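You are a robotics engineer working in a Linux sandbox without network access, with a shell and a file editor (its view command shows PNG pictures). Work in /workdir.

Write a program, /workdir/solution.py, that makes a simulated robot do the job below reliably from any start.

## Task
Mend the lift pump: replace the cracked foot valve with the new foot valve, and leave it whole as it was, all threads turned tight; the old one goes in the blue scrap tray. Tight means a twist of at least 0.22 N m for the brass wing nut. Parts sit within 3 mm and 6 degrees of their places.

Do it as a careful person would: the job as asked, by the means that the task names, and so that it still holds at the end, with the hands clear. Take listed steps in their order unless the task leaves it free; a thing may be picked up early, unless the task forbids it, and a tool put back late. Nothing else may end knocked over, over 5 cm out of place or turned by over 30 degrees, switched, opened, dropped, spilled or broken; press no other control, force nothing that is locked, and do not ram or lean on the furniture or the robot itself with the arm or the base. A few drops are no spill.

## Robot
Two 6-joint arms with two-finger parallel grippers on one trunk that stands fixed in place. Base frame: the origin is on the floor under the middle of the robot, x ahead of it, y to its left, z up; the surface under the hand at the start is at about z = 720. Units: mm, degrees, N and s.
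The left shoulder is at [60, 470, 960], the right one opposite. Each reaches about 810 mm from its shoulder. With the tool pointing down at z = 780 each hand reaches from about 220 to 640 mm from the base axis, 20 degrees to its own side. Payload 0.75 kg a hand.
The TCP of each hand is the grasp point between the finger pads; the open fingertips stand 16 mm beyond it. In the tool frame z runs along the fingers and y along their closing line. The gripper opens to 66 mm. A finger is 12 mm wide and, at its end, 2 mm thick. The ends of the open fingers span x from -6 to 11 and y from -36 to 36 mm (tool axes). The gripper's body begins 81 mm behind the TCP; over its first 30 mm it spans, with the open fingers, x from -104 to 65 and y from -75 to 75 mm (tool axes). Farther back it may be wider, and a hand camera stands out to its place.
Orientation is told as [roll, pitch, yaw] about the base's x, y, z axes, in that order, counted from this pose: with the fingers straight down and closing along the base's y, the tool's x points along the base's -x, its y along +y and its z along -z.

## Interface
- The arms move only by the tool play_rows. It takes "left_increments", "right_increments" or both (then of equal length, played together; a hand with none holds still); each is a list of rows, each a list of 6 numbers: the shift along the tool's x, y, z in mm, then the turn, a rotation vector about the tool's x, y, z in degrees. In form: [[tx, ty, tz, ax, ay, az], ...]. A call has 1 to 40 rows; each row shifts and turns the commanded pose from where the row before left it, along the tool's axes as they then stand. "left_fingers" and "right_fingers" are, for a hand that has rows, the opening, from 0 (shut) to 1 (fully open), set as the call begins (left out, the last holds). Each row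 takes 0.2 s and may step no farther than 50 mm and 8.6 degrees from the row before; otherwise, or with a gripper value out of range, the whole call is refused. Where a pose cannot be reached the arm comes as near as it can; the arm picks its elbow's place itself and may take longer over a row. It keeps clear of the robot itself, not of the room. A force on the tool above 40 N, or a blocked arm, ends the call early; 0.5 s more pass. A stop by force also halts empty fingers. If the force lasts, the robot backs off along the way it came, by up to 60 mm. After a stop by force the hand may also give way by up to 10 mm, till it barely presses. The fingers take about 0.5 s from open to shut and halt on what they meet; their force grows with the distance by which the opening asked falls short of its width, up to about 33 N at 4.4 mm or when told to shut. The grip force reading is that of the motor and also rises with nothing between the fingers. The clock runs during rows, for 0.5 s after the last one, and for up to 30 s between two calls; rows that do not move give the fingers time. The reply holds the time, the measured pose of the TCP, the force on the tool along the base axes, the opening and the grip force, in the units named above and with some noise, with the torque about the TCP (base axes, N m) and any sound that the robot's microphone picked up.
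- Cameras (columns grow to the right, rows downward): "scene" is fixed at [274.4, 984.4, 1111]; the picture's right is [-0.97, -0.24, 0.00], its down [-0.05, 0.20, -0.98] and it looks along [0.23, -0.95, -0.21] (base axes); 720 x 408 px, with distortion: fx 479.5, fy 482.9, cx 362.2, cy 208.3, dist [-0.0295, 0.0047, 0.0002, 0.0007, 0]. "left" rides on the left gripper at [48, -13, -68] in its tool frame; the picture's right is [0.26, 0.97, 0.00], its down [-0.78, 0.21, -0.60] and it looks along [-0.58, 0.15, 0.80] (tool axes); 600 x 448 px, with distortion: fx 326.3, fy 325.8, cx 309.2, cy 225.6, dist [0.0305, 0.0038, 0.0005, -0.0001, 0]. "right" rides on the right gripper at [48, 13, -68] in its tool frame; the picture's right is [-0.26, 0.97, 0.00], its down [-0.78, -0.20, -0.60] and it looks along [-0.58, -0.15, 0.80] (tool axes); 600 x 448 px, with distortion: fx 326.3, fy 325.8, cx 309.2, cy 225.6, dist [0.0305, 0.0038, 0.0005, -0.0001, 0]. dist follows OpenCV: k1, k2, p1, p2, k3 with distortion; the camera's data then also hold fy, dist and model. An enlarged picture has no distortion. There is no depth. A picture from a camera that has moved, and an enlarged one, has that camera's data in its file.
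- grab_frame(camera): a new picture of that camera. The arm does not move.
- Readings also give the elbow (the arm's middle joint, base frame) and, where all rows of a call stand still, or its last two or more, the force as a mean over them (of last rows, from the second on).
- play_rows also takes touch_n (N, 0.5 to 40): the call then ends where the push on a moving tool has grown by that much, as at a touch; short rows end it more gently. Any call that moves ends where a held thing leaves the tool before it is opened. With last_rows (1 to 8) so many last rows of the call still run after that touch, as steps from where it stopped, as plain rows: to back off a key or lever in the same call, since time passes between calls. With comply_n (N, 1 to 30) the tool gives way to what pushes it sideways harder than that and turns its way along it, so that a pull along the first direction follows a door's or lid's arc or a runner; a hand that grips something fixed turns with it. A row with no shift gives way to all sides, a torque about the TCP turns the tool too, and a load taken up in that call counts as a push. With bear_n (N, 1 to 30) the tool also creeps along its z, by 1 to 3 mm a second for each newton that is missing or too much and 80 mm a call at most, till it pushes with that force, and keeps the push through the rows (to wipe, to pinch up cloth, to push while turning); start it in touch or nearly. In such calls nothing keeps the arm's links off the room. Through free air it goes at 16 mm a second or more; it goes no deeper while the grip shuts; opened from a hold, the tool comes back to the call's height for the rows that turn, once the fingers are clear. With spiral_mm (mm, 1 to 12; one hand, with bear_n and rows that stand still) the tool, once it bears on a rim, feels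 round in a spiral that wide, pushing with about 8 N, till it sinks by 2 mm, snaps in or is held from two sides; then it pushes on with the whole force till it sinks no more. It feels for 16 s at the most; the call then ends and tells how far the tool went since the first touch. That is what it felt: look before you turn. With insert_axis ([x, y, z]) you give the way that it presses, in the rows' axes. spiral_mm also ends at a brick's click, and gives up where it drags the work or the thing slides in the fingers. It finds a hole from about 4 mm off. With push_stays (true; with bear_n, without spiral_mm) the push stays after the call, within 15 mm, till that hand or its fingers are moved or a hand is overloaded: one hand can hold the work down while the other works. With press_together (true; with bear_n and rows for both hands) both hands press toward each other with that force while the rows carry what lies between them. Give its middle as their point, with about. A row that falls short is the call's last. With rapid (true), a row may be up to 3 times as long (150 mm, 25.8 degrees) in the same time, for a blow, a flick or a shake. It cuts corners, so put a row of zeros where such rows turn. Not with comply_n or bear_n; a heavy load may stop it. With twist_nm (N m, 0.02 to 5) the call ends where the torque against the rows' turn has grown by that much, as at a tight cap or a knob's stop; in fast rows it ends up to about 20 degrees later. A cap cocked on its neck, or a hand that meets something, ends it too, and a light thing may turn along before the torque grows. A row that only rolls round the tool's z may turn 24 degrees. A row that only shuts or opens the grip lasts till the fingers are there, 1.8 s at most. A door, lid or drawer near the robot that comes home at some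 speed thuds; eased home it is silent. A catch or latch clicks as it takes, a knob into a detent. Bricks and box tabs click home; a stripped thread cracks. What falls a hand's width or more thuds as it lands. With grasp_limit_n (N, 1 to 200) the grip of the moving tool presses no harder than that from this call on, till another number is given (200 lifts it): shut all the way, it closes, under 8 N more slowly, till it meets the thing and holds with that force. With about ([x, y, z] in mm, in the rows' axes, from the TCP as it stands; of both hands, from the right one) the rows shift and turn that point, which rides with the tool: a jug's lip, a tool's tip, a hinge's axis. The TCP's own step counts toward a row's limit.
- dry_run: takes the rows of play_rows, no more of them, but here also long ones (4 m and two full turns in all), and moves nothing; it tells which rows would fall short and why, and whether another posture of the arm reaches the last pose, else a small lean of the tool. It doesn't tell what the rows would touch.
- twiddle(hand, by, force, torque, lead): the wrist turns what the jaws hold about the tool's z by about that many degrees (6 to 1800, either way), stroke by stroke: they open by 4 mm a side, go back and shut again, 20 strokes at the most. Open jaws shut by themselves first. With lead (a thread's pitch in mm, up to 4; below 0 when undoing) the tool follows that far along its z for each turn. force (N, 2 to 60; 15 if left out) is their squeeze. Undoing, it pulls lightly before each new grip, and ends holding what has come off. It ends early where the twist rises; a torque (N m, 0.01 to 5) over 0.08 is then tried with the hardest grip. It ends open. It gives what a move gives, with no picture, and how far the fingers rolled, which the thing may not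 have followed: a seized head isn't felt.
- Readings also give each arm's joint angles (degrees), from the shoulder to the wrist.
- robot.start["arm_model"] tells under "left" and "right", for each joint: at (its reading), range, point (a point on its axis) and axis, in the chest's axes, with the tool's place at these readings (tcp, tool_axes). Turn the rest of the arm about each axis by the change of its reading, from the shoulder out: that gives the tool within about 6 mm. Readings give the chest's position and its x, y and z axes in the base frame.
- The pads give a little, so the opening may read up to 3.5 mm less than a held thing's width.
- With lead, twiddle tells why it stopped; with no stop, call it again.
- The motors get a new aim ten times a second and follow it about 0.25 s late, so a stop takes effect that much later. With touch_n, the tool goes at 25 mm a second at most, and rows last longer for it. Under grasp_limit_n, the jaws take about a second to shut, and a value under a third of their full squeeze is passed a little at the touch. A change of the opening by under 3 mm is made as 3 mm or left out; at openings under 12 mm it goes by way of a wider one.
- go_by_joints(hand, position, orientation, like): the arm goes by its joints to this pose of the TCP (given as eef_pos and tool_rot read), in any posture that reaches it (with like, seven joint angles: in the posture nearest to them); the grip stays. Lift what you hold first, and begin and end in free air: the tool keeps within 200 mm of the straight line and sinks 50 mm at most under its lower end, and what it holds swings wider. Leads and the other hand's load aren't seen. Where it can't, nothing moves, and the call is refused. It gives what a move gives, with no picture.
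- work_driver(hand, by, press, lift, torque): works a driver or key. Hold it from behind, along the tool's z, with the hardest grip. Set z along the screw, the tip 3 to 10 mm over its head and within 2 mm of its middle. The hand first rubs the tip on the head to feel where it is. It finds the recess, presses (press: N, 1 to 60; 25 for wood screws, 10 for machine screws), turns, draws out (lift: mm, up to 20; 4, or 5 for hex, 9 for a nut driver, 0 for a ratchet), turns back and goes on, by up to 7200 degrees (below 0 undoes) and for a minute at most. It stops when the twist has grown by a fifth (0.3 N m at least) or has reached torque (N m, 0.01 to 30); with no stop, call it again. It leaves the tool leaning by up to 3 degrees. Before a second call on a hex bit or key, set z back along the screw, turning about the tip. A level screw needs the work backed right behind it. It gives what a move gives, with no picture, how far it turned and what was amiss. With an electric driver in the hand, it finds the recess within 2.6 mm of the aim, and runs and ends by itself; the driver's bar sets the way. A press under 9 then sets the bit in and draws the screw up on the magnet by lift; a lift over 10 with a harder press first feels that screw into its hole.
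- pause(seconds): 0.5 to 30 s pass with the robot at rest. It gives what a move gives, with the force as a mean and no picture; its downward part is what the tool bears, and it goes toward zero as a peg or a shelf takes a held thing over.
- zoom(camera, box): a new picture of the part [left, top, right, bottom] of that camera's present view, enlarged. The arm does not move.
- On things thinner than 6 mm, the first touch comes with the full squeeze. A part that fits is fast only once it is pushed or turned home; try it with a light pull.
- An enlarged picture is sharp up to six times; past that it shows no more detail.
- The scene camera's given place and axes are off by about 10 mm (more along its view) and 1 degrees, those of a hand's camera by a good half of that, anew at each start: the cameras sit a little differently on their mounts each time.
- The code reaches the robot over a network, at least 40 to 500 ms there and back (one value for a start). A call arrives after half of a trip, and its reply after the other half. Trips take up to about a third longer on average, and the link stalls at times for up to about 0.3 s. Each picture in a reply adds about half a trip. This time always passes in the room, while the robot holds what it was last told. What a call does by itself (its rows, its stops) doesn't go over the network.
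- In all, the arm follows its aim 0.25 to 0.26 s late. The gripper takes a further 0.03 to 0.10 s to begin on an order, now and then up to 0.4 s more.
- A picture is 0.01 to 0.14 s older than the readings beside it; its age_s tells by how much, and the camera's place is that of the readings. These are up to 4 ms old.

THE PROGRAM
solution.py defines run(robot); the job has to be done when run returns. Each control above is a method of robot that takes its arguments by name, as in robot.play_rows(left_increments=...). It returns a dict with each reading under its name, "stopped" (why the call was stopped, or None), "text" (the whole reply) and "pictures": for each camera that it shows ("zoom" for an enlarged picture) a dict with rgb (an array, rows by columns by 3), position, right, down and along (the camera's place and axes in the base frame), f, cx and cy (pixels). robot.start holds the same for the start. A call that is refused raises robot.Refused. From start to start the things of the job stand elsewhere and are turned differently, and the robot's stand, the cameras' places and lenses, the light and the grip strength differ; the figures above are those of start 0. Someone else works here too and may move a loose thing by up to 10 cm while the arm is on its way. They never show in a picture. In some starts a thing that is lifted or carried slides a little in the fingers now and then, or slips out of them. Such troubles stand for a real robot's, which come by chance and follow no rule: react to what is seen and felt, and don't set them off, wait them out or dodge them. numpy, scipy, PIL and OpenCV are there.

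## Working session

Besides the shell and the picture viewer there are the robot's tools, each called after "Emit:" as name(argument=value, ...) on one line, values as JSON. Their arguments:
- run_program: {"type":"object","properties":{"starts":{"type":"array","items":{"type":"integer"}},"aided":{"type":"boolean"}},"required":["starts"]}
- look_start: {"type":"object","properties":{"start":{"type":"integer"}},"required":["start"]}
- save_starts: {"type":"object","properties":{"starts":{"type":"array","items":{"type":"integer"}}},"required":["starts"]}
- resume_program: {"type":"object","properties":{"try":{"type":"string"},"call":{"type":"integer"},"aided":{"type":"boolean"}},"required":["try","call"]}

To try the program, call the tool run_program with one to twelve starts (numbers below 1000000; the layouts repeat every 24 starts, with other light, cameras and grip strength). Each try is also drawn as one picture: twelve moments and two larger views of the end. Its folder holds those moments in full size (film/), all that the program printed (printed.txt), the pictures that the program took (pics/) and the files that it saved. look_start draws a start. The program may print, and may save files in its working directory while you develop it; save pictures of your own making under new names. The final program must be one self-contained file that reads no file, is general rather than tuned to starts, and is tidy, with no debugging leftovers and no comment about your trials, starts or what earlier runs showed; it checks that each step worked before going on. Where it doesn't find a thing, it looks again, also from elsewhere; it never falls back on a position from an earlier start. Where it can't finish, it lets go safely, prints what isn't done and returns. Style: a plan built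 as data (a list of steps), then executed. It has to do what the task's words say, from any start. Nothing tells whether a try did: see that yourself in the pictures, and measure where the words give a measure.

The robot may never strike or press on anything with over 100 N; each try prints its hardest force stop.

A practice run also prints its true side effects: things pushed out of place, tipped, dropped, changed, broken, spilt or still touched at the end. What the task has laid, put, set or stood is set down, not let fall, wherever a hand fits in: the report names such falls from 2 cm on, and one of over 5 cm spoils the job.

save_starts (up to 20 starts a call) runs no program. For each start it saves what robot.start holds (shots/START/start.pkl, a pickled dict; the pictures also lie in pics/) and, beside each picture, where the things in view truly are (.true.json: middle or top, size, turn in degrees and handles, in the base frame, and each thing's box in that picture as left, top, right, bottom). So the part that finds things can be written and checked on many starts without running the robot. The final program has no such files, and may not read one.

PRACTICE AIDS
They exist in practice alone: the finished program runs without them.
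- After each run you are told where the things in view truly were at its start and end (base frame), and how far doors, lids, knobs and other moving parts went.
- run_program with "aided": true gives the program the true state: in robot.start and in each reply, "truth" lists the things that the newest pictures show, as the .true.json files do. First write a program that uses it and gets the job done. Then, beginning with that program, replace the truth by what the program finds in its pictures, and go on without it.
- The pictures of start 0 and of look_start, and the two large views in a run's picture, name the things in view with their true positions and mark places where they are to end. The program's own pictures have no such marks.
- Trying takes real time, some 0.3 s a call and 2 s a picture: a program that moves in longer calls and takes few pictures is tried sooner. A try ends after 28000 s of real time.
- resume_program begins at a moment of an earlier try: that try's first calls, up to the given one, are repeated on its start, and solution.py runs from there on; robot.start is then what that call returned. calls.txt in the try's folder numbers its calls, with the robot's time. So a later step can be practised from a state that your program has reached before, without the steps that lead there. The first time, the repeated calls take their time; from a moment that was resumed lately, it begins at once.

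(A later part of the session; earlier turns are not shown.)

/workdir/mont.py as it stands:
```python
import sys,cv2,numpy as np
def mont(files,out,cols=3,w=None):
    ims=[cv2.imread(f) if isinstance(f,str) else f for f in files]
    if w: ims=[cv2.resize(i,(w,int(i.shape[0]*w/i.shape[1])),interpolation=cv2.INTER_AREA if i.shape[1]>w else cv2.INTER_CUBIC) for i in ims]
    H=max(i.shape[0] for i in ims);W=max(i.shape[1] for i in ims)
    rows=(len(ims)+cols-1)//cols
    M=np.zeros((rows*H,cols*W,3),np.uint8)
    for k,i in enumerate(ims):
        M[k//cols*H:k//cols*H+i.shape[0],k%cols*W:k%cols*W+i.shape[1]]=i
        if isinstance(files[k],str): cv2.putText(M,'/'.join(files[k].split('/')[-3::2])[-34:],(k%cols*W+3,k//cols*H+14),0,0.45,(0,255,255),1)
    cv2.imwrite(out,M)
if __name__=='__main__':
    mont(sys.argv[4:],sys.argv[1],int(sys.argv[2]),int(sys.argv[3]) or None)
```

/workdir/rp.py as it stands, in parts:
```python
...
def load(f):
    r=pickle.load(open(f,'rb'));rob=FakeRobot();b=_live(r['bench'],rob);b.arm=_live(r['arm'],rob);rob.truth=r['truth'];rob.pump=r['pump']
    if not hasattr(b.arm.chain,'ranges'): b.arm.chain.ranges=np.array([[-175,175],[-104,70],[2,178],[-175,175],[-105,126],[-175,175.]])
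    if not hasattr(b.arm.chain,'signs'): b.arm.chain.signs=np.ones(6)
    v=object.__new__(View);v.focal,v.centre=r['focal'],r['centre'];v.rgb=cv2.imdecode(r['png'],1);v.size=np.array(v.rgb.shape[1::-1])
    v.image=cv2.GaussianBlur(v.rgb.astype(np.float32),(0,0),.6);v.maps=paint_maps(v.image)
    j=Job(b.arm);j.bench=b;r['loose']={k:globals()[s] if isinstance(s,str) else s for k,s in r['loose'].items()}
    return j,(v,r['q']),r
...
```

```bash
cd /workdir && for s in 1008 1014; do echo == $s; awk '$2>440 && $2<640' runs/048_start$s/calls.txt | awk '{printf "%s:%s:%s ", $1,$2,substr($4,1,1)} END {print ""}'; done; sed -n 1,3p runs/048_start1008/calls.txt; cat runs/048_start1008/pics/002_left.json | head -c 900; cat dev.py | head -150
```

```text
== 1008
260:441.7:p 261:442.9:p 262:444.0:p 263:445.2:p 264:446.7:p 265:449.0:p 266:450.1:p 267:451.6:p 268:452.7:p 269:453.8:p 270:455.4:p 271:456.5:p 272:457.6:p 273:460.0:p 274:460.2:g 275:462.9:p 276:465.2:p 277:466.4:p 278:467.9:p 279:469.0:p 280:470.1:p 281:471.6:p 282:472.8:p 283:473.9:p 284:475.0:p 285:476.1:p 286:478.4:p 287:478.6:g 288:480.9:p 289:482.4:p 290:484.8:p 291:485.9:p 292:487.4:p 293:488.9:p 294:490.4:p 295:490.6:g 296:495.1:p 297:495.3:g 298:497.0:p 299:498.7:p 300:499.8:p 301:501.3:p 302:503.1:p 303:503.2:g 304:511.1:p 305:511.2:g 306:514.2:p 307:514.4:g 308:517.1:p 309:518.6:p 310:521.2:p 311:522.3:p 312:522.5:g 313:525.7:p 314:530.3:p 315:532.3:p 316:535.7:p 317:537.3:p 318:539.0:p 319:540.1:p 320:541.6:p 321:543.8:p 322:544.0:g 323:560.1:p 324:560.3:g 325:567.9:p 326:568.1:g 327:575.7:p 328:575.9:g 329:580.5:p 330:580.6:g 331:585.9:p 332:586.1:g 333:594.2:p 334:594.4:g 335:598.8:p 336:599.0:g 337:606.2:p 338:606.4:g 339:615.5:p 340:615.7:g 341:619.6:p 342:619.8:g 343:622.7:p 344:622.9:g 345:627.8:p 346:628.0:g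 347:637.1:p 348:639.8:p 
== 1014
290:441.7:p 291:441.8:g 292:444.6:p 293:446.8:p 294:447.8:p 295:449.2:p 296:450.2:p 297:451.1:p 298:452.5:p 299:454.7:p 300:454.8:g 301:457.1:p 302:457.8:p 303:459.2:p 304:461.6:p 305:462.5:p 306:463.9:p 307:464.9:p 308:465.9:p 309:467.2:p 310:468.2:p 311:469.2:p 312:470.2:p 313:472.4:p 314:472.4:g 315:475.2:p 316:476.1:p 317:477.2:p 318:478.1:p 319:479.5:p 320:480.5:p 321:481.5:p 322:482.5:p 323:483.4:p 324:484.8:p 325:486.0:p 326:487.0:p 327:487.9:p 328:488.9:p 329:490.3:p 330:491.2:p 331:492.2:p 332:493.2:p 333:494.2:p 334:495.5:p 335:496.9:p 336:498.3:p 337:498.4:g 338:502.3:p 339:502.4:g 340:503.9:p 341:505.2:p 342:506.2:p 343:507.6:p 344:509.2:p 345:509.2:g 346:518.2:p 347:518.3:g 348:521.1:p 349:523.7:p 350:523.7:g 351:526.2:p 352:527.1:p 353:528.1:p 354:529.5:p 355:531.9:p 356:531.9:g 357:535.1:p 358:536.1:p 359:538.1:p 360:540.5:p 361:543.4:p 362:543.4:g 363:548.3:p 364:548.4:g 365:555.2:p 366:555.3:g 367:561.8:p 368:561.8:g 369:570.3:p 370:570.3:g 371:578.2:p 372:578.4:g 373:582.4:p 374:582.4:g 375:585.2:p 376:585.2:g 377:591.0:p 378:591.0:g 379:597.9:p 380:597.9:g 381:602.3:p 382:602.4:g 383:608.8:p 384:608.8:g 385:615.6:p 386:615.7:g 387:622.5:p 388:622.5:g 389:628.2:p 390:628.3:g 391:633.8:p 392:633.9:g 393:638.2:p 394:638.3:g 
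1 2.9 s play_rows
2 3.0 s grab_frame
3 4.7 s play_rows
{"position": [372.1, 251.0, 1083.2], "right": [-0.2555, 0.9668, -0.0035], "down": [0.7729, 0.2064, 0.6001], "along": [0.5808, 0.1506, -0.7999], "f": 326.3, "cx": 309.2, "cy": 225.6, "fy": 325.8, "dist": [0.0305, 0.0038, 0.0005, -0.0001, 0], "model": "radial", "age_s": 0.021}# development helpers: logging proxy, overlays
import pickle, os, sys, time
OUT=open('log.txt','w') if os.getcwd()!='/workdir' else sys.stdout
def log(*a):
    print(*[np.round(x,2) if isinstance(x,(np.ndarray,float,np.floating)) else x for x in a],file=OUT,flush=True)
np.set_printoptions(suppress=True,linewidth=200,precision=2)
class Proxy:
    def __init__(s,robot): s.pump=None; s.r=robot; s.start=robot.start; s.Refused=robot.Refused; s.n=0; s.truth={}; s.calls=[]; s.see(robot.start)
    def see(s,r):
        for t in r.get('truth') or []:
            if 'centre' in t: s.truth.setdefault(t['name'],[]).append(t)
    def __getattr__(s,name):
        def f(**k):
            r=getattr(s.r,name)(**k); s.n+=1; s.truth={} if r.get('truth') else s.truth; s.see(r)

            extra=[l for l in r['text'].split('\n') if not l.startswith(('left_','right_','chest','clock','left joints','right joints','taken'))]
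            if extra and name!='zoom': log(f'   [{s.n}] {name}:',' | '.join(extra))
            return r
        return f
def draw(fit,s=1):
    l=fit.outline; im=cv2.resize(l.view.rgb[...,::-1],None,fx=s,fy=s,interpolation=cv2.INTER_CUBIC)
    for u,ok in zip(l.view.project(l.placed(fit.bodies)),fit.hits):
        cv2.circle(im,tuple(np.round(((u+.5)*s-.5)*16).astype(int)),12,(255,255,0) if ok else (255,0,255),-1,cv2.LINE_AA,4)
    return im
def wire(view,bodies,s=2,im=None):
    if im is None: im=cv2.resize(view.rgb[...,::-1],None,fx=s,fy=s,interpolation=cv2.INTER_CUBIC)
    for hulls,T in bodies:
        o=inv(T)[:3,3]
        for h in hulls:
            a,b=h.points[h.outline(o).T]
            if not len(a) or h.paint==DARK: continue
            P=np.vstack([p+(q-p)*np.linspace(0,1,2+int(np.linalg.norm(q-p)*1.0))[:,None] for p,q in zip(a,b)])
            C=apply(T,P);d=np.linalg.norm(C,axis=1);k=cast(bodies,C/d[:,None])[0]>d-0.7
            for u in view.project(C[k&(C[:,2]>10)]):
                if abs(u).max()<3000: cv2.circle(im,tuple(np.round(((u+.5)*s-.5)*16).astype(int)),8,(255,255,0),-1,cv2.LINE_AA,4)
    return im
def szoom(robot,P,half,name,cam=None):
    c=cam or robot.start['pictures']['scene'];d=np.array(P)-c['position'];z=d@c['along'];u=c['cx']+c['f']*(d@c['right'])/z;v=c['cy']+c['f']*(d@c['down'])/z;h=half*c['f']/z
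    r=robot.zoom(camera='scene',box=[int(max(0,u-h*1.76)),int(max(0,v-h)),int(min(720,u+h*1.76)),int(min(408,v+h))])
    cv2.imwrite(f'z{robot.n:04d}_{name}.png',r['pictures']['zoom']['rgb'][...,::-1]);return r
```

```bash
cd /workdir && P=runs/048_start1008/pics; python mont.py v/a.png 3 520 $P/303_left.png $P/305_left.png $P/307_left.png $P/312_left.png $P/322_left.png $P/324_left.png; P=runs/048_start1014/pics; python mont.py v/b.png 3 520 $P/345_left.png $P/347_left.png $P/350_left.png $P/356_left.png $P/362_left.png $P/364_left.png
```

```text
[ WARN:0@0.006] global loadsave.cpp:275 findDecoder imread_('runs/048_start1008/pics/303_left.png'): can't open/read file: check file path/integrity
[ WARN:0@0.006] global loadsave.cpp:275 findDecoder imread_('runs/048_start1008/pics/305_left.png'): can't open/read file: check file path/integrity
[ WARN:0@0.006] global loadsave.cpp:275 findDecoder imread_('runs/048_start1008/pics/307_left.png'): can't open/read file: check file path/integrity
[ WARN:0@0.006] global loadsave.cpp:275 findDecoder imread_('runs/048_start1008/pics/312_left.png'): can't open/read file: check file path/integrity
[ WARN:0@0.006] global loadsave.cpp:275 findDecoder imread_('runs/048_start1008/pics/322_left.png'): can't open/read file: check file path/integrity
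[ WARN:0@0.006] global loadsave.cpp:275 findDecoder imread_('runs/048_start1008/pics/324_left.png'): can't open/read file: check file path/integrity
Traceback (most recent call last):
  File "/workdir/mont.py", line 13, in <module>
    mont(sys.argv[4:],sys.argv[1],int(sys.argv[2]),int(sys.argv[3]) or None)
    ~~~~^^^^^^^^^^^^^^^^^^^^^^^^^^^^^^^^^^^^^^^^^^^^^^^^^^^^^^^^^^^^^^^^^^^^
  File "/workdir/mont.py", line 4, in mont
    if w: ims=[cv2.resize(i,(w,int(i.shape[0]*w/i.shape[1])),interpolation=cv2.INTER_AREA if i.shape[1]>w else cv2.INTER_CUBIC) for i in ims]
                                   ^^^^^^^
AttributeError: 'NoneType' object has no attribute 'shape'
[ WARN:0@0.005] global loadsave.cpp:275 findDecoder imread_('runs/048_start1014/pics/345_left.png'): can't open/read file: check file path/integrity
[ WARN:0@0.005] global loadsave.cpp:275 findDecoder imread_('runs/048_start1014/pics/347_left.png'): can't open/read file: check file path/integrity
[ WARN:0@0.005] global loadsave.cpp:275 findDecoder imread_('runs/048_start1014/pics/350_left.png'): can't open/read file: check file path/integrity
[ WARN:0@0.005] global loadsave.cpp:275 findDecoder imread_('runs/048_start1014/pics/356_left.png'): can't open/read file: check file path/integrity
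[ WARN:0@0.005] global loadsave.cpp:275 findDecoder imread_('runs/048_start1014/pics/362_left.png'): can't open/read file: check file path/integrity
[ WARN:0@0.005] global loadsave.cpp:275 findDecoder imread_('runs/048_start1014/pics/364_left.png'): can't open/read file: check file path/integrity
Traceback (most recent call last):
  File "/workdir/mont.py", line 13, in <module>
    mont(sys.argv[4:],sys.argv[1],int(sys.argv[2]),int(sys.argv[3]) or None)
    ~~~~^^^^^^^^^^^^^^^^^^^^^^^^^^^^^^^^^^^^^^^^^^^^^^^^^^^^^^^^^^^^^^^^^^^^
  File "/workdir/mont.py", line 4, in mont
    if w: ims=[cv2.resize(i,(w,int(i.shape[0]*w/i.shape[1])),interpolation=cv2.INTER_AREA if i.shape[1]>w else cv2.INTER_CUBIC) for i in ims]
                                   ^^^^^^^
AttributeError: 'NoneType' object has no attribute 'shape'
```

View /workdir/v/a.png

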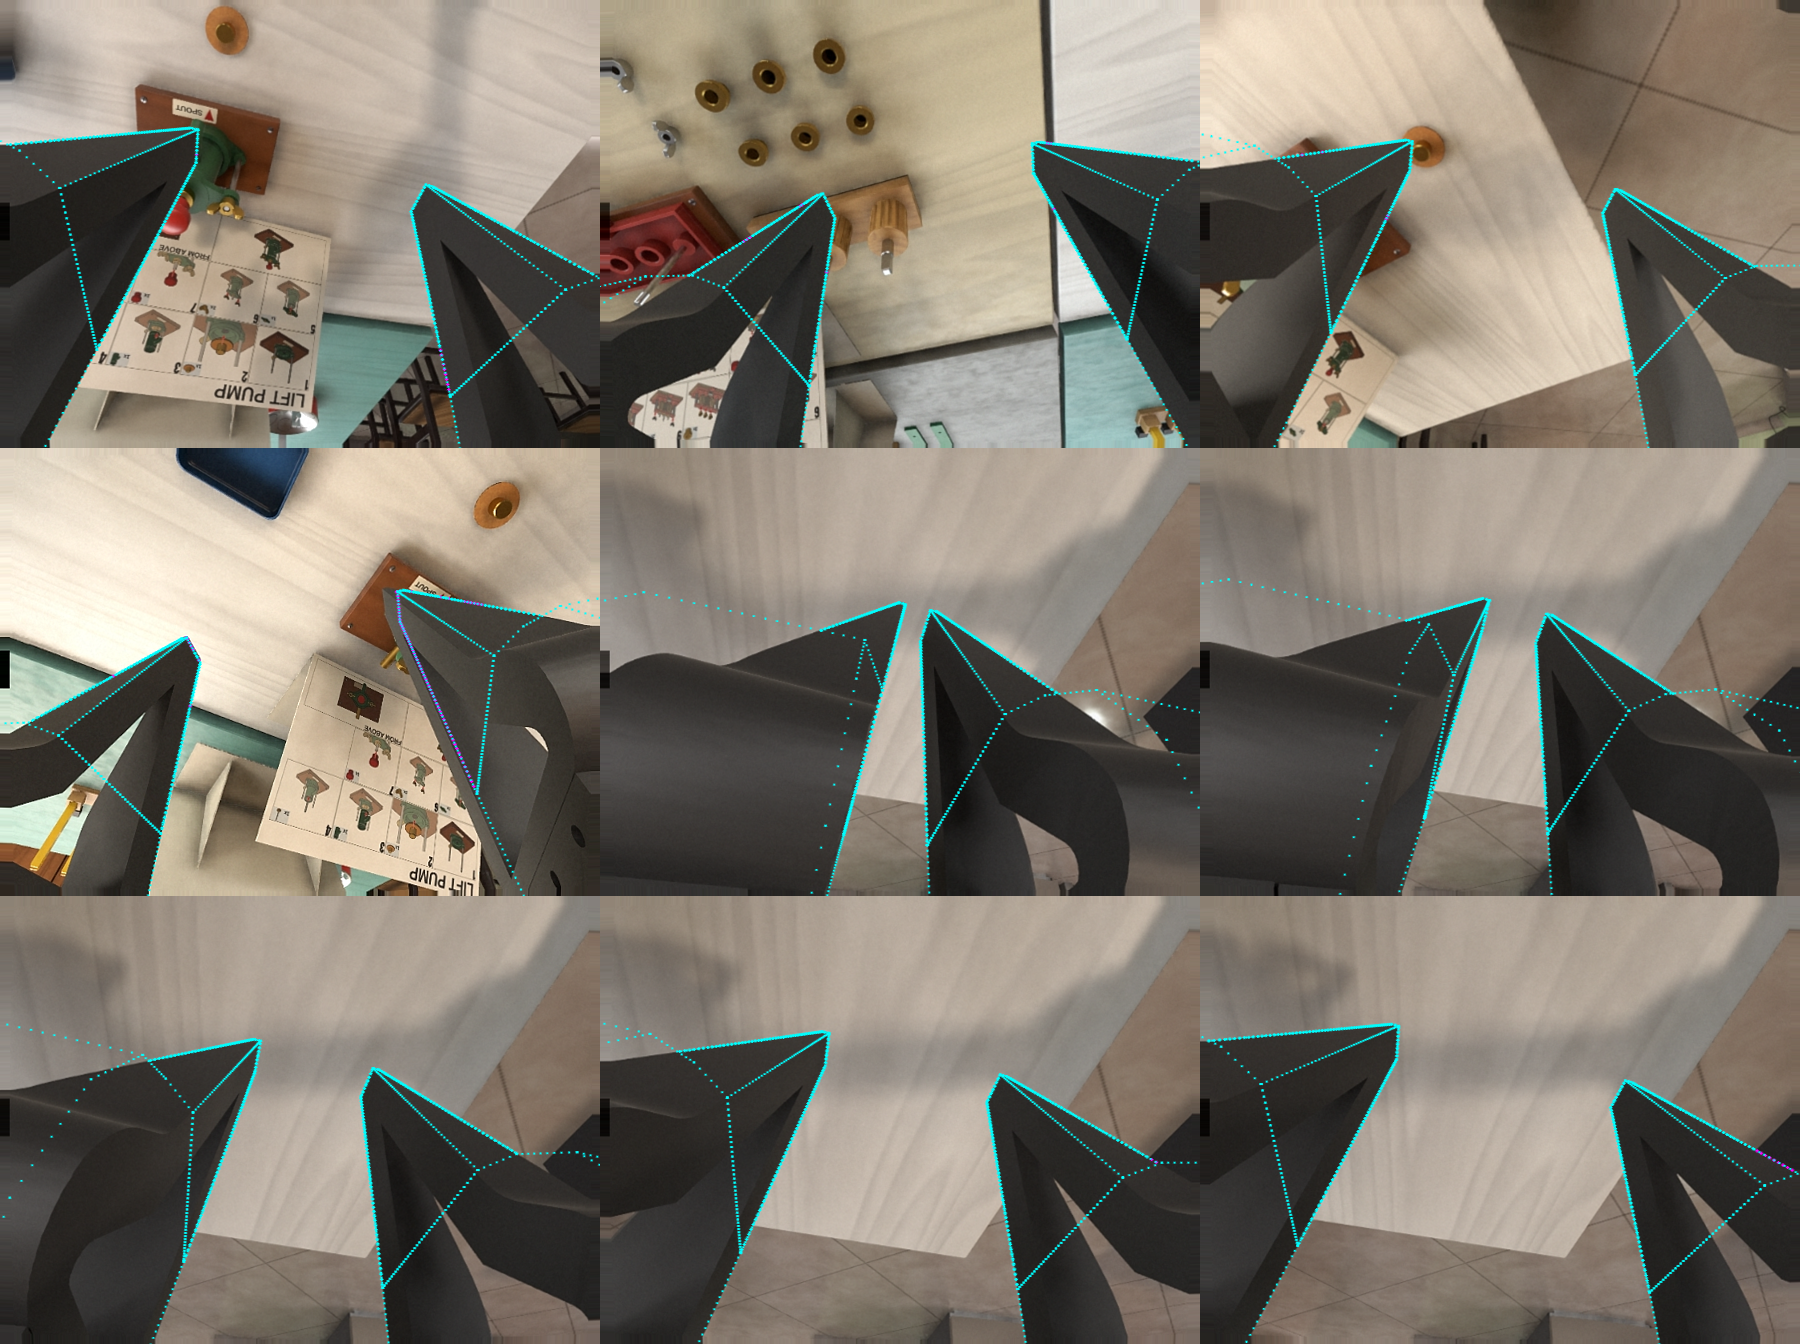

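View /workdir/v/b.png

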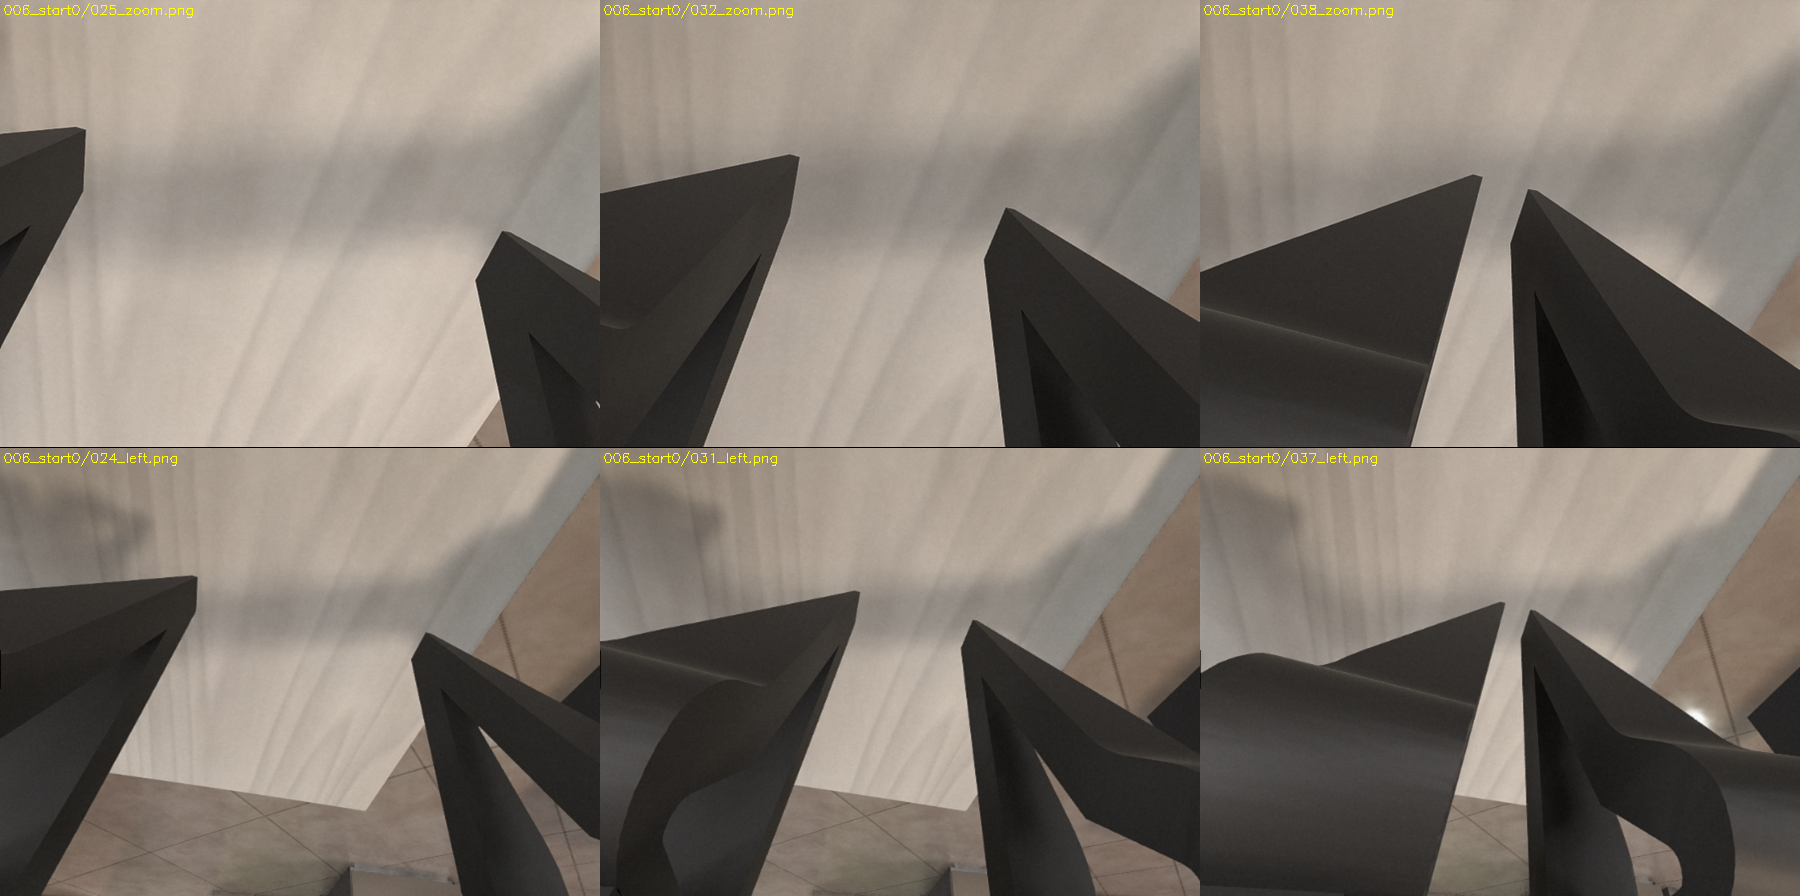

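```bash
cd /workdir && for s in 1008 1014; do ls runs/048_start$s/pics | grep png | tr '\n' ' '; echo; ls runs/048_start$s/film; done; cat hooks.py | head -170; cat scen.py
```

```text
000_left.png 000_right.png 000_scene.png 002_left.png 004_left.png 008_left.png 012_left.png 014_left.png 017_left.png 019_left.png 022_left.png 025_left.png 029_left.png 036_left.png 039_left.png 046_left.png 049_left.png 053_left.png 068_left.png 072_left.png 074_left.png 084_left.png 096_left.png 109_left.png 117_left.png 125_left.png 133_left.png 141_left.png 152_left.png 159_left.png 169_left.png 179_left.png 193_left.png 196_left.png 202_left.png 206_left.png 209_left.png 221_left.png 231_left.png 239_left.png 246_left.png 256_left.png 266_left.png 279_left.png 287_left.png 298_left.png 314_left.png 328_left.png 336_left.png 339_left.png 345_left.png 347_left.png 349_left.png 355_left.png 365_left.png 368_left.png 370_left.png 372_left.png 374_left.png 376_left.png 379_left.png 381_left.png 383_left.png 385_left.png 387_left.png 389_left.png 392_left.png 395_left.png 397_left.png 399_left.png 401_left.png 404_left.png 406_left.png 410_left.png 412_left.png 414_left.png 417_left.png 419_left.png 421_left.png 423_left.png 425_left.png 427_left.png 429_left.png 433_left.png 435_left.png 437_left.png 439_left.png 441_left.png 443_left.png 446_left.png 448_left.png 452_left.png 454_left.png 456_left.png 458_left.png 460_left.png 463_left.png 465_left.png 467_left.png 469_left.png 471_left.png 473_left.png 475_left.png 477_left.png 481_left.png 483_left.png 485_left.png 487_left.png 489_left.png 491_left.png 493_left.png 496_left.png 498_left.png 503_left.png 506_left.png 508_left.png 514_left.png 
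00_0s.png
01_42s.png
02_83s.png
03_113s.png
04_158s.png
05_224s.png
06_319s.png
07_443s.png
08_628s.png
09_749s.png
10_883s.png
11_1003s.png
000_left.png 000_right.png 000_scene.png 004_left.png 006_left.png 011_left.png 014_left.png 016_left.png 019_left.png 021_left.png 024_left.png 027_left.png 029_left.png 037_left.png 040_left.png 047_left.png 050_left.png 052_left.png 071_left.png 075_left.png 077_left.png 090_left.png 103_left.png 122_left.png 129_left.png 136_left.png 144_left.png 153_left.png 164_left.png 175_left.png 188_left.png 201_left.png 211_left.png 213_left.png 219_left.png 223_left.png 226_left.png 238_left.png 250_left.png 265_left.png 274_left.png 288_left.png 298_left.png 310_left.png 319_left.png 333_left.png 343_left.png 357_left.png 381_left.png 384_left.png 390_left.png 392_left.png 395_left.png 402_left.png 408_left.png 410_left.png 412_left.png 415_left.png 417_left.png 419_left.png 421_left.png 423_left.png 425_left.png 428_left.png 430_left.png 432_left.png 434_left.png 436_left.png 438_left.png 441_left.png 443_left.png 445_left.png 449_left.png 451_left.png 453_left.png 456_left.png 458_left.png 460_left.png 462_left.png 464_left.png 467_left.png 469_left.png 471_left.png 473_left.png 475_left.png 477_left.png 479_left.png 481_left.png 484_left.png 486_left.png 488_left.png 492_left.png 494_left.png 496_left.png 498_left.png 500_left.png 503_left.png 505_left.png 507_left.png 509_left.png 511_left.png 513_left.png 515_left.png 517_left.png 519_left.png 522_left.png 524_left.png 526_left.png 528_left.png 530_left.png 534_left.png 536_left.png 538_left.png 541_left.png 543_left.png 545_left.png 547_left.png 549_left.png 551_left.png 553_left.png 555_left.png 558_left.png 560_left.png 562_left.png 564_left.png 566_left.png 568_left.png 570_left.png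 572_left.png 576_left.png 579_left.png 581_left.png 583_left.png 585_left.png 587_left.png 589_left.png 591_left.png 593_left.png 595_left.png 598_left.png 600_left.png 602_left.png 604_left.png 606_left.png 608_left.png 610_left.png 612_left.png 614_left.png 
00_0s.png
01_36s.png
02_72s.png
03_121s.png
04_173s.png
05_242s.png
06_346s.png
07_475s.png
08_634s.png
09_790s.png
10_939s.png
11_1097s.png

# ---- dev hooks
import traceback
PUMP=[None]
def truth_now(job,only=None,near=None):
    r=job.arm.robot
    for n,ts in r.truth.items():
        for t in ts:
            if r.pump is None and n=='pump head': r.pump=upright(*t['centre'][:2],720,t['yaw']+90)
    if r.pump is None: return
    for n,ts in r.truth.items():
        if any(w in n for w in only or ('pump','valve','wing','tray')):
            for t in ts:
                p=apply(inv(r.pump),t['centre'])
                if near is None or len(ts)==1 or norm(p[:2]-near[:2,3])<60: log('        truth',n,p[:2],'z',np.array(t['foot_top_z'])-720,'yaw',wrap(t['yaw']+90-yaw_of(r.pump)),'tilt',t['tilt'])
_play=Arm.play
def play(a,aims,opening=None,**o):
    s=_play(a,aims,opening,**o);T=a.tool;who='<'.join(f.name for f in traceback.extract_stack()[-5:-1][::-1] if f.name not in('follow','play','run','attempt','<module>'))
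    log(f'[{a.robot.n}] t={a.reply["clock"]:.0f}',who,'tips',apply(T,(0,0,16)),'yaw',round(yaw_of(T)),'q6',round(a.q[5]),'lean',round(lean_of(T),1),'lag',a.aim-a.q,'F',np.round(a.reading('ft_force')).astype(int),'Tz',a.reading('wrist_torque')[2],'w',a.opening,*([s] if s else []))
    return s
Arm.play=play
_fit=Bench.fit
def fit_(b,*a,**k):
    f=_fit(b,*a,**k);b._fits.append(f);return f
_look=Bench.look
def look(b,loose,error=4.0,guesses=({},),shot=None,eye=None):
    shot=shot or b.arm.picture();cal=b.arm.calibration;x0=cal.camera(shot[1]);b._fits=[]
    who=traceback.extract_stack()[-2].name;b.arm.robot.looks=getattr(b.arm.robot,'__dict__').get('looks',0)+1
    if RECORD and (not any(s is ON_ROD for s in loose.values()) or b.arm.robot.looks%4==0):
        v=shot[0];names={id(globals()[k]):k for k in ('SEATED','SHIFTED','ON_ROD','SLIDING','ON_TABLE','RIDING','HANGING','IN_HAND') if k in globals()}
        pickle.dump(dict(bench=_plain(b),arm=_plain(b.arm),png=cv2.imencode('.png',v.rgb)[1],focal=v.focal,centre=v.centre,q=shot[1],loose={k:names.get(id(s),s) for k,s in loose.items()},error=error,guesses=guesses,eye=eye,who=who,truth=b.arm.robot.truth,pump=b.arm.robot.pump),open(f'look{b.arm.robot.n:04d}_{b.arm.robot.looks}.pkl','wb'))
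    t=time.process_time()
    seen=_look(b,loose,error,guesses,shot,eye);fits=b._fits;b._fits=[]
    first=max([f for f in fits if f.names[0]==fits[0].names[0]],key=lambda f:f.merit(f.own[f.names[0]])+3*(f is fits[0]));n=b.arm.robot.n;who='<'.join(f.name for f in traceback.extract_stack()[-6:-1][::-1] if f.name[0]!='<')
    log(f'[{n}] LOOK',who,seen,'cam',six(inv(x0)@cal.camera(shot[1])),{m:first.count(i) for i,m in enumerate(first.names)},f'{time.process_time()-t:.1f}s')
    for m in list(loose)[:2 if b.riders(HAND) else 1]:
        if m in seen: log('       ',m,np.r_[b.where(m)[:3,3],yaw_of(b.where(m))],'tilt',round(tilt_of(b.where(m))),b.where(m)[:2,2]*57.3,*(['hold',b.places[m][:3,3],b.places[m][:2,2]*57.3] if b.carriers.get(m)==HAND else []))
    if loose: truth_now(b,[kind_of(m) for m in [list(loose)[0],*b.riders(list(loose)[0])]],b.where(list(loose)[0]) if list(loose)[0] in b.places else None)
    tag=f'{n:04d}_{(list(loose) or ["base"])[0].replace(" ","")}'
    cv2.imwrite(f'f{tag}.jpg',draw(first),[1,88])
    return seen
Bench.fit,Bench.look=fit_,look
def _plain(o):
    if isinstance(o,Proxy): return ('@robot',)
    if isinstance(o,Grip): return ('@grip',*o)
    if type(o).__name__ in ('Bench','Arm','Chain','Calibration','Job'): return ('@obj',type(o).__name__,{k:_plain(v) for k,v in o.__dict__.items() if not(k=='arm' and type(o).__name__=='Bench')})
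    if isinstance(o,dict): return {k:_plain(v) for k,v in o.items() if k!='pictures'}
    return o
def _live(o,robot):
    if isinstance(o,tuple) and len(o) and isinstance(o[0],str) and o[0]=='@robot': return robot
    if isinstance(o,tuple) and len(o) and isinstance(o[0],str) and o[0]=='@grip': return Grip(*o[1:])
    if isinstance(o,tuple) and len(o) and isinstance(o[0],str) and o[0]=='@obj':
        x=object.__new__(globals()[o[1]]);x.__dict__.update({k:_live(v,robot) for k,v in o[2].items()});return x
    if isinstance(o,dict): return {k:_live(v,robot) for k,v in o.items()}
    return o
def ckpt(job,name):
    r=job.arm.robot
    pickle.dump((_plain(job),r.n,r.start['pictures']['scene'],r.pump),open(f'ck_{name}.pkl','wb'));log('CKPT',name,'call',r.n)
def restore(robot,path):
    d,n,scene,pump=pickle.load(open(path,'rb'));robot=Proxy(robot);robot.n=n;robot.pump=pump
    robot.start=dict(robot.start);robot.start['pictures']={**(robot.start.get('pictures') or {}),'scene':scene}
    job=_live(d,robot);job.bench.arm=job.arm
    return job
def peek(job,P,half,name):
    return szoom(job.arm.robot,apply(inv(job.arm.calibration.stand()),P),half,name)
def peek_hand(job,half,name,up=80):
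    r=job.arm.robot;v=View(r.start['pictures']['scene']);T=job.arm.tool
    if not hasattr(job,'_fix'):
        f=find_pump(v,raised(v.given,-720),[10,10,12,1,1,1],(500,0),550,range(0,360,45));job._fix=inv(f.pump)@f.camera@inv(v.given)
    P=apply(inv(job._fix),T[:3,3]+[0,0,up]);z=View(szoom(r,P,half,name)['pictures']['zoom']);C=inv(job._fix@z.given)
    pickle.dump(dict(rgb=z.rgb,focal=z.focal,centre=z.centre,C=C,tool=T,opening=job.arm.opening),open(f'hand{r.n:04d}.pkl','wb'))
def dev_run(robot,path=None,first=0,last=99,tries=6,plan=None):
    t0=time.time()
    job=restore(robot,path) if path else Job(start_looking(Proxy(robot)))
    for i,(words,step,*things) in list(enumerate(plan or PLAN))[first:last+1]:
        ckpt(job,i);log('=====',i,words,f'real {time.time()-t0:.0f}')
        for k in range(tries):
            try:
                if k: job.recover(trouble,k%2==0)
                step(job,*things);break
            except Exception as e:
                trouble=e;log('TROUBLE',i,repr(e));log(traceback.format_exc());print('trouble',i,e);ckpt(job,f'fail{i}_{k}')
                try: peek(job,job.arm.tool[:3,3]*[1,1,0]+[0,0,110],170,'trouble')
                except Exception: pass
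                if not isinstance(e,Trouble): return job
        else: print('failed',i,words);return job
    ckpt(job,i+1);log(f'real {time.time()-t0:.0f}');print('done');return job
START=int(os.getcwd().split('start')[-1]) if 'start' in os.getcwd() else 0
RECORD=True
Bench.head_play=RIDING
def dropper(name,x,y,h,lean=0):
    done=[]
    def step(job):
        if not done:
            job.pick_up(name)
            T=job.easiest(name,[T for T in [upright(x,y,h,yaw)@pose(turn=(0,lean,0)) for yaw in range(0,360,20)] if job.arm.can_take(job.tool_for(name,T))])
            job.bench.travel(job.tool_for(name,T));done.append(1)
            job.arm.play([job.arm.aim]*6,66);raise Slip('dev drop')
        job.park(name);log('STOOD',name);truth_now(job,[kind_of(name)])
    return (f'drop {name} {x} {y} {h} {lean}',step)
def drops(name,n,seed):
    r=np.random.default_rng(seed);out=[]
    for k in range(n):
        x,y=[(-110,r.uniform(-120,120)),(r.uniform(-60,0),r.choice([-1,1])*r.uniform(75,130)),(-150,r.uniform(-100,100))][k%3]
        out.append(dropper(name,round(x),round(y),round(r.uniform(60,170)) if k%3!=1 else 190,round(r.uniform(-30,30)) if k%3!=1 else 0))
    return out
def low_drops(name,n,seed):
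    r=np.random.default_rng(seed)
    return [dropper(name,round(r.uniform(-170,-120)),round(r.uniform(-100,100)),round(r.uniform(18,45)),round(r.choice([-1,1])*r.uniform(35,48))) for k in range(n)]
def rod_drops(name,n,seed):
    r=np.random.default_rng(seed);S=SEATS[name][:3,3];top={'nut':168,'knob':196,'valve':55}[kind_of(name)]
    return [dropper(name,round(S[0]+r.normal(0,2+3*(k%2))),round(S[1]+r.normal(0,2+4*(k%2))-8*(k%2)*np.sign(S[1])),round(top+r.uniform(0,28))) for k in range(n)]
def barrel_drop(x,y,h,yaw=0):
    done=[]
    def step(job):
        if not done:
            name='barrel'
            if job.held != name and not job.is_loose(name): job.lift_out(name)
            job.pick_up(name,[SEATS[name]],BARREL_LIFT)
            over=upright(x,y,h+100,yaw)
            if abs(x)<60:
                job.bench.travel(shifted(job.tool_for('head',over),BARREL_EXIT));job.check_hold()
                job.arm.move(raised(job.tool_for('head',over),5),speed=60);job.line_up('head',over,0.8)
            else: job.bench.travel(job.tool_for('head',over))
            done.append(1)
            job.arm.play([job.arm.aim]*6,66);raise Slip('dev drop')
        job.seat_barrel()
    return (f'drop barrel {x} {y} {h} {yaw}',step)
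```

```bash
cd /workdir && cat > pm.py <<'E'
import sys,os,json,numpy as np
d='runs/'+sys.argv[1];a,b=int(sys.argv[2]),int(sys.argv[3])
calls=[l.split() for l in open(d+'/calls.txt')]
g=[c for c in calls if c[3] in('grab_frame','zoom')]
p=sorted((f for f in os.listdir(d+'/pics') if f.endswith('png') and not f.startswith('000')),key=lambda f:int(f.split('_')[0]))
out=[]
for c,f in zip(g,p):
    if a<=int(c[0])<=b:
        j=json.load(open(f'{d}/pics/{f[:-3]}json'));print(c[0],c[1],f,j['position'],j['along'],file=sys.stderr);out.append(f'{d}/pics/{f}')
print(' '.join(out))
E
python mont.py v/c1.png 3 520 $(python pm.py 048_start1008 305 328); python mont.py v/c2.png 3 520 $(python pm.py 048_start1014 347 366)
```

```text
305 511.2 347_left.png [547.7, 239.1, 991.9] [0.1365, 0.547, -0.8259]
307 514.4 349_left.png [547.9, 238.9, 964.9] [0.1328, 0.5434, -0.8289]
312 522.5 355_left.png [549.6, 240.4, 958.7] [0.1182, 0.5534, -0.8245]
322 544.0 365_left.png [395.7, 539.2, 929.2] [-0.2745, 0.4839, -0.831]
324 560.3 368_left.png [386.3, 476.9, 974.9] [-0.1586, 0.5421, -0.8252]
326 568.1 370_left.png [314.0, 382.9, 970.7] [0.1296, 0.5578, -0.8198]
328 575.9 372_left.png [408.2, 418.6, 971.1] [0.1263, 0.5496, -0.8258]
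347 518.3 392_left.png [499.1, 288.7, 984.2] [0.1199, 0.5679, -0.8143]
350 523.7 395_left.png [495.7, 288.0, 962.7] [0.1371, 0.5618, -0.8159]
356 531.9 402_left.png [496.5, 287.5, 953.9] [0.1196, 0.5714, -0.8119]
362 543.4 408_left.png [274.9, 238.1, 972.7] [0.4063, 0.424, -0.8095]
364 548.4 410_left.png [128.2, 287.7, 974.5] [0.5656, 0.1569, -0.8096]
366 555.3 412_left.png [151.8, 287.5, 970.6] [0.5514, 0.1684, -0.8171]
```

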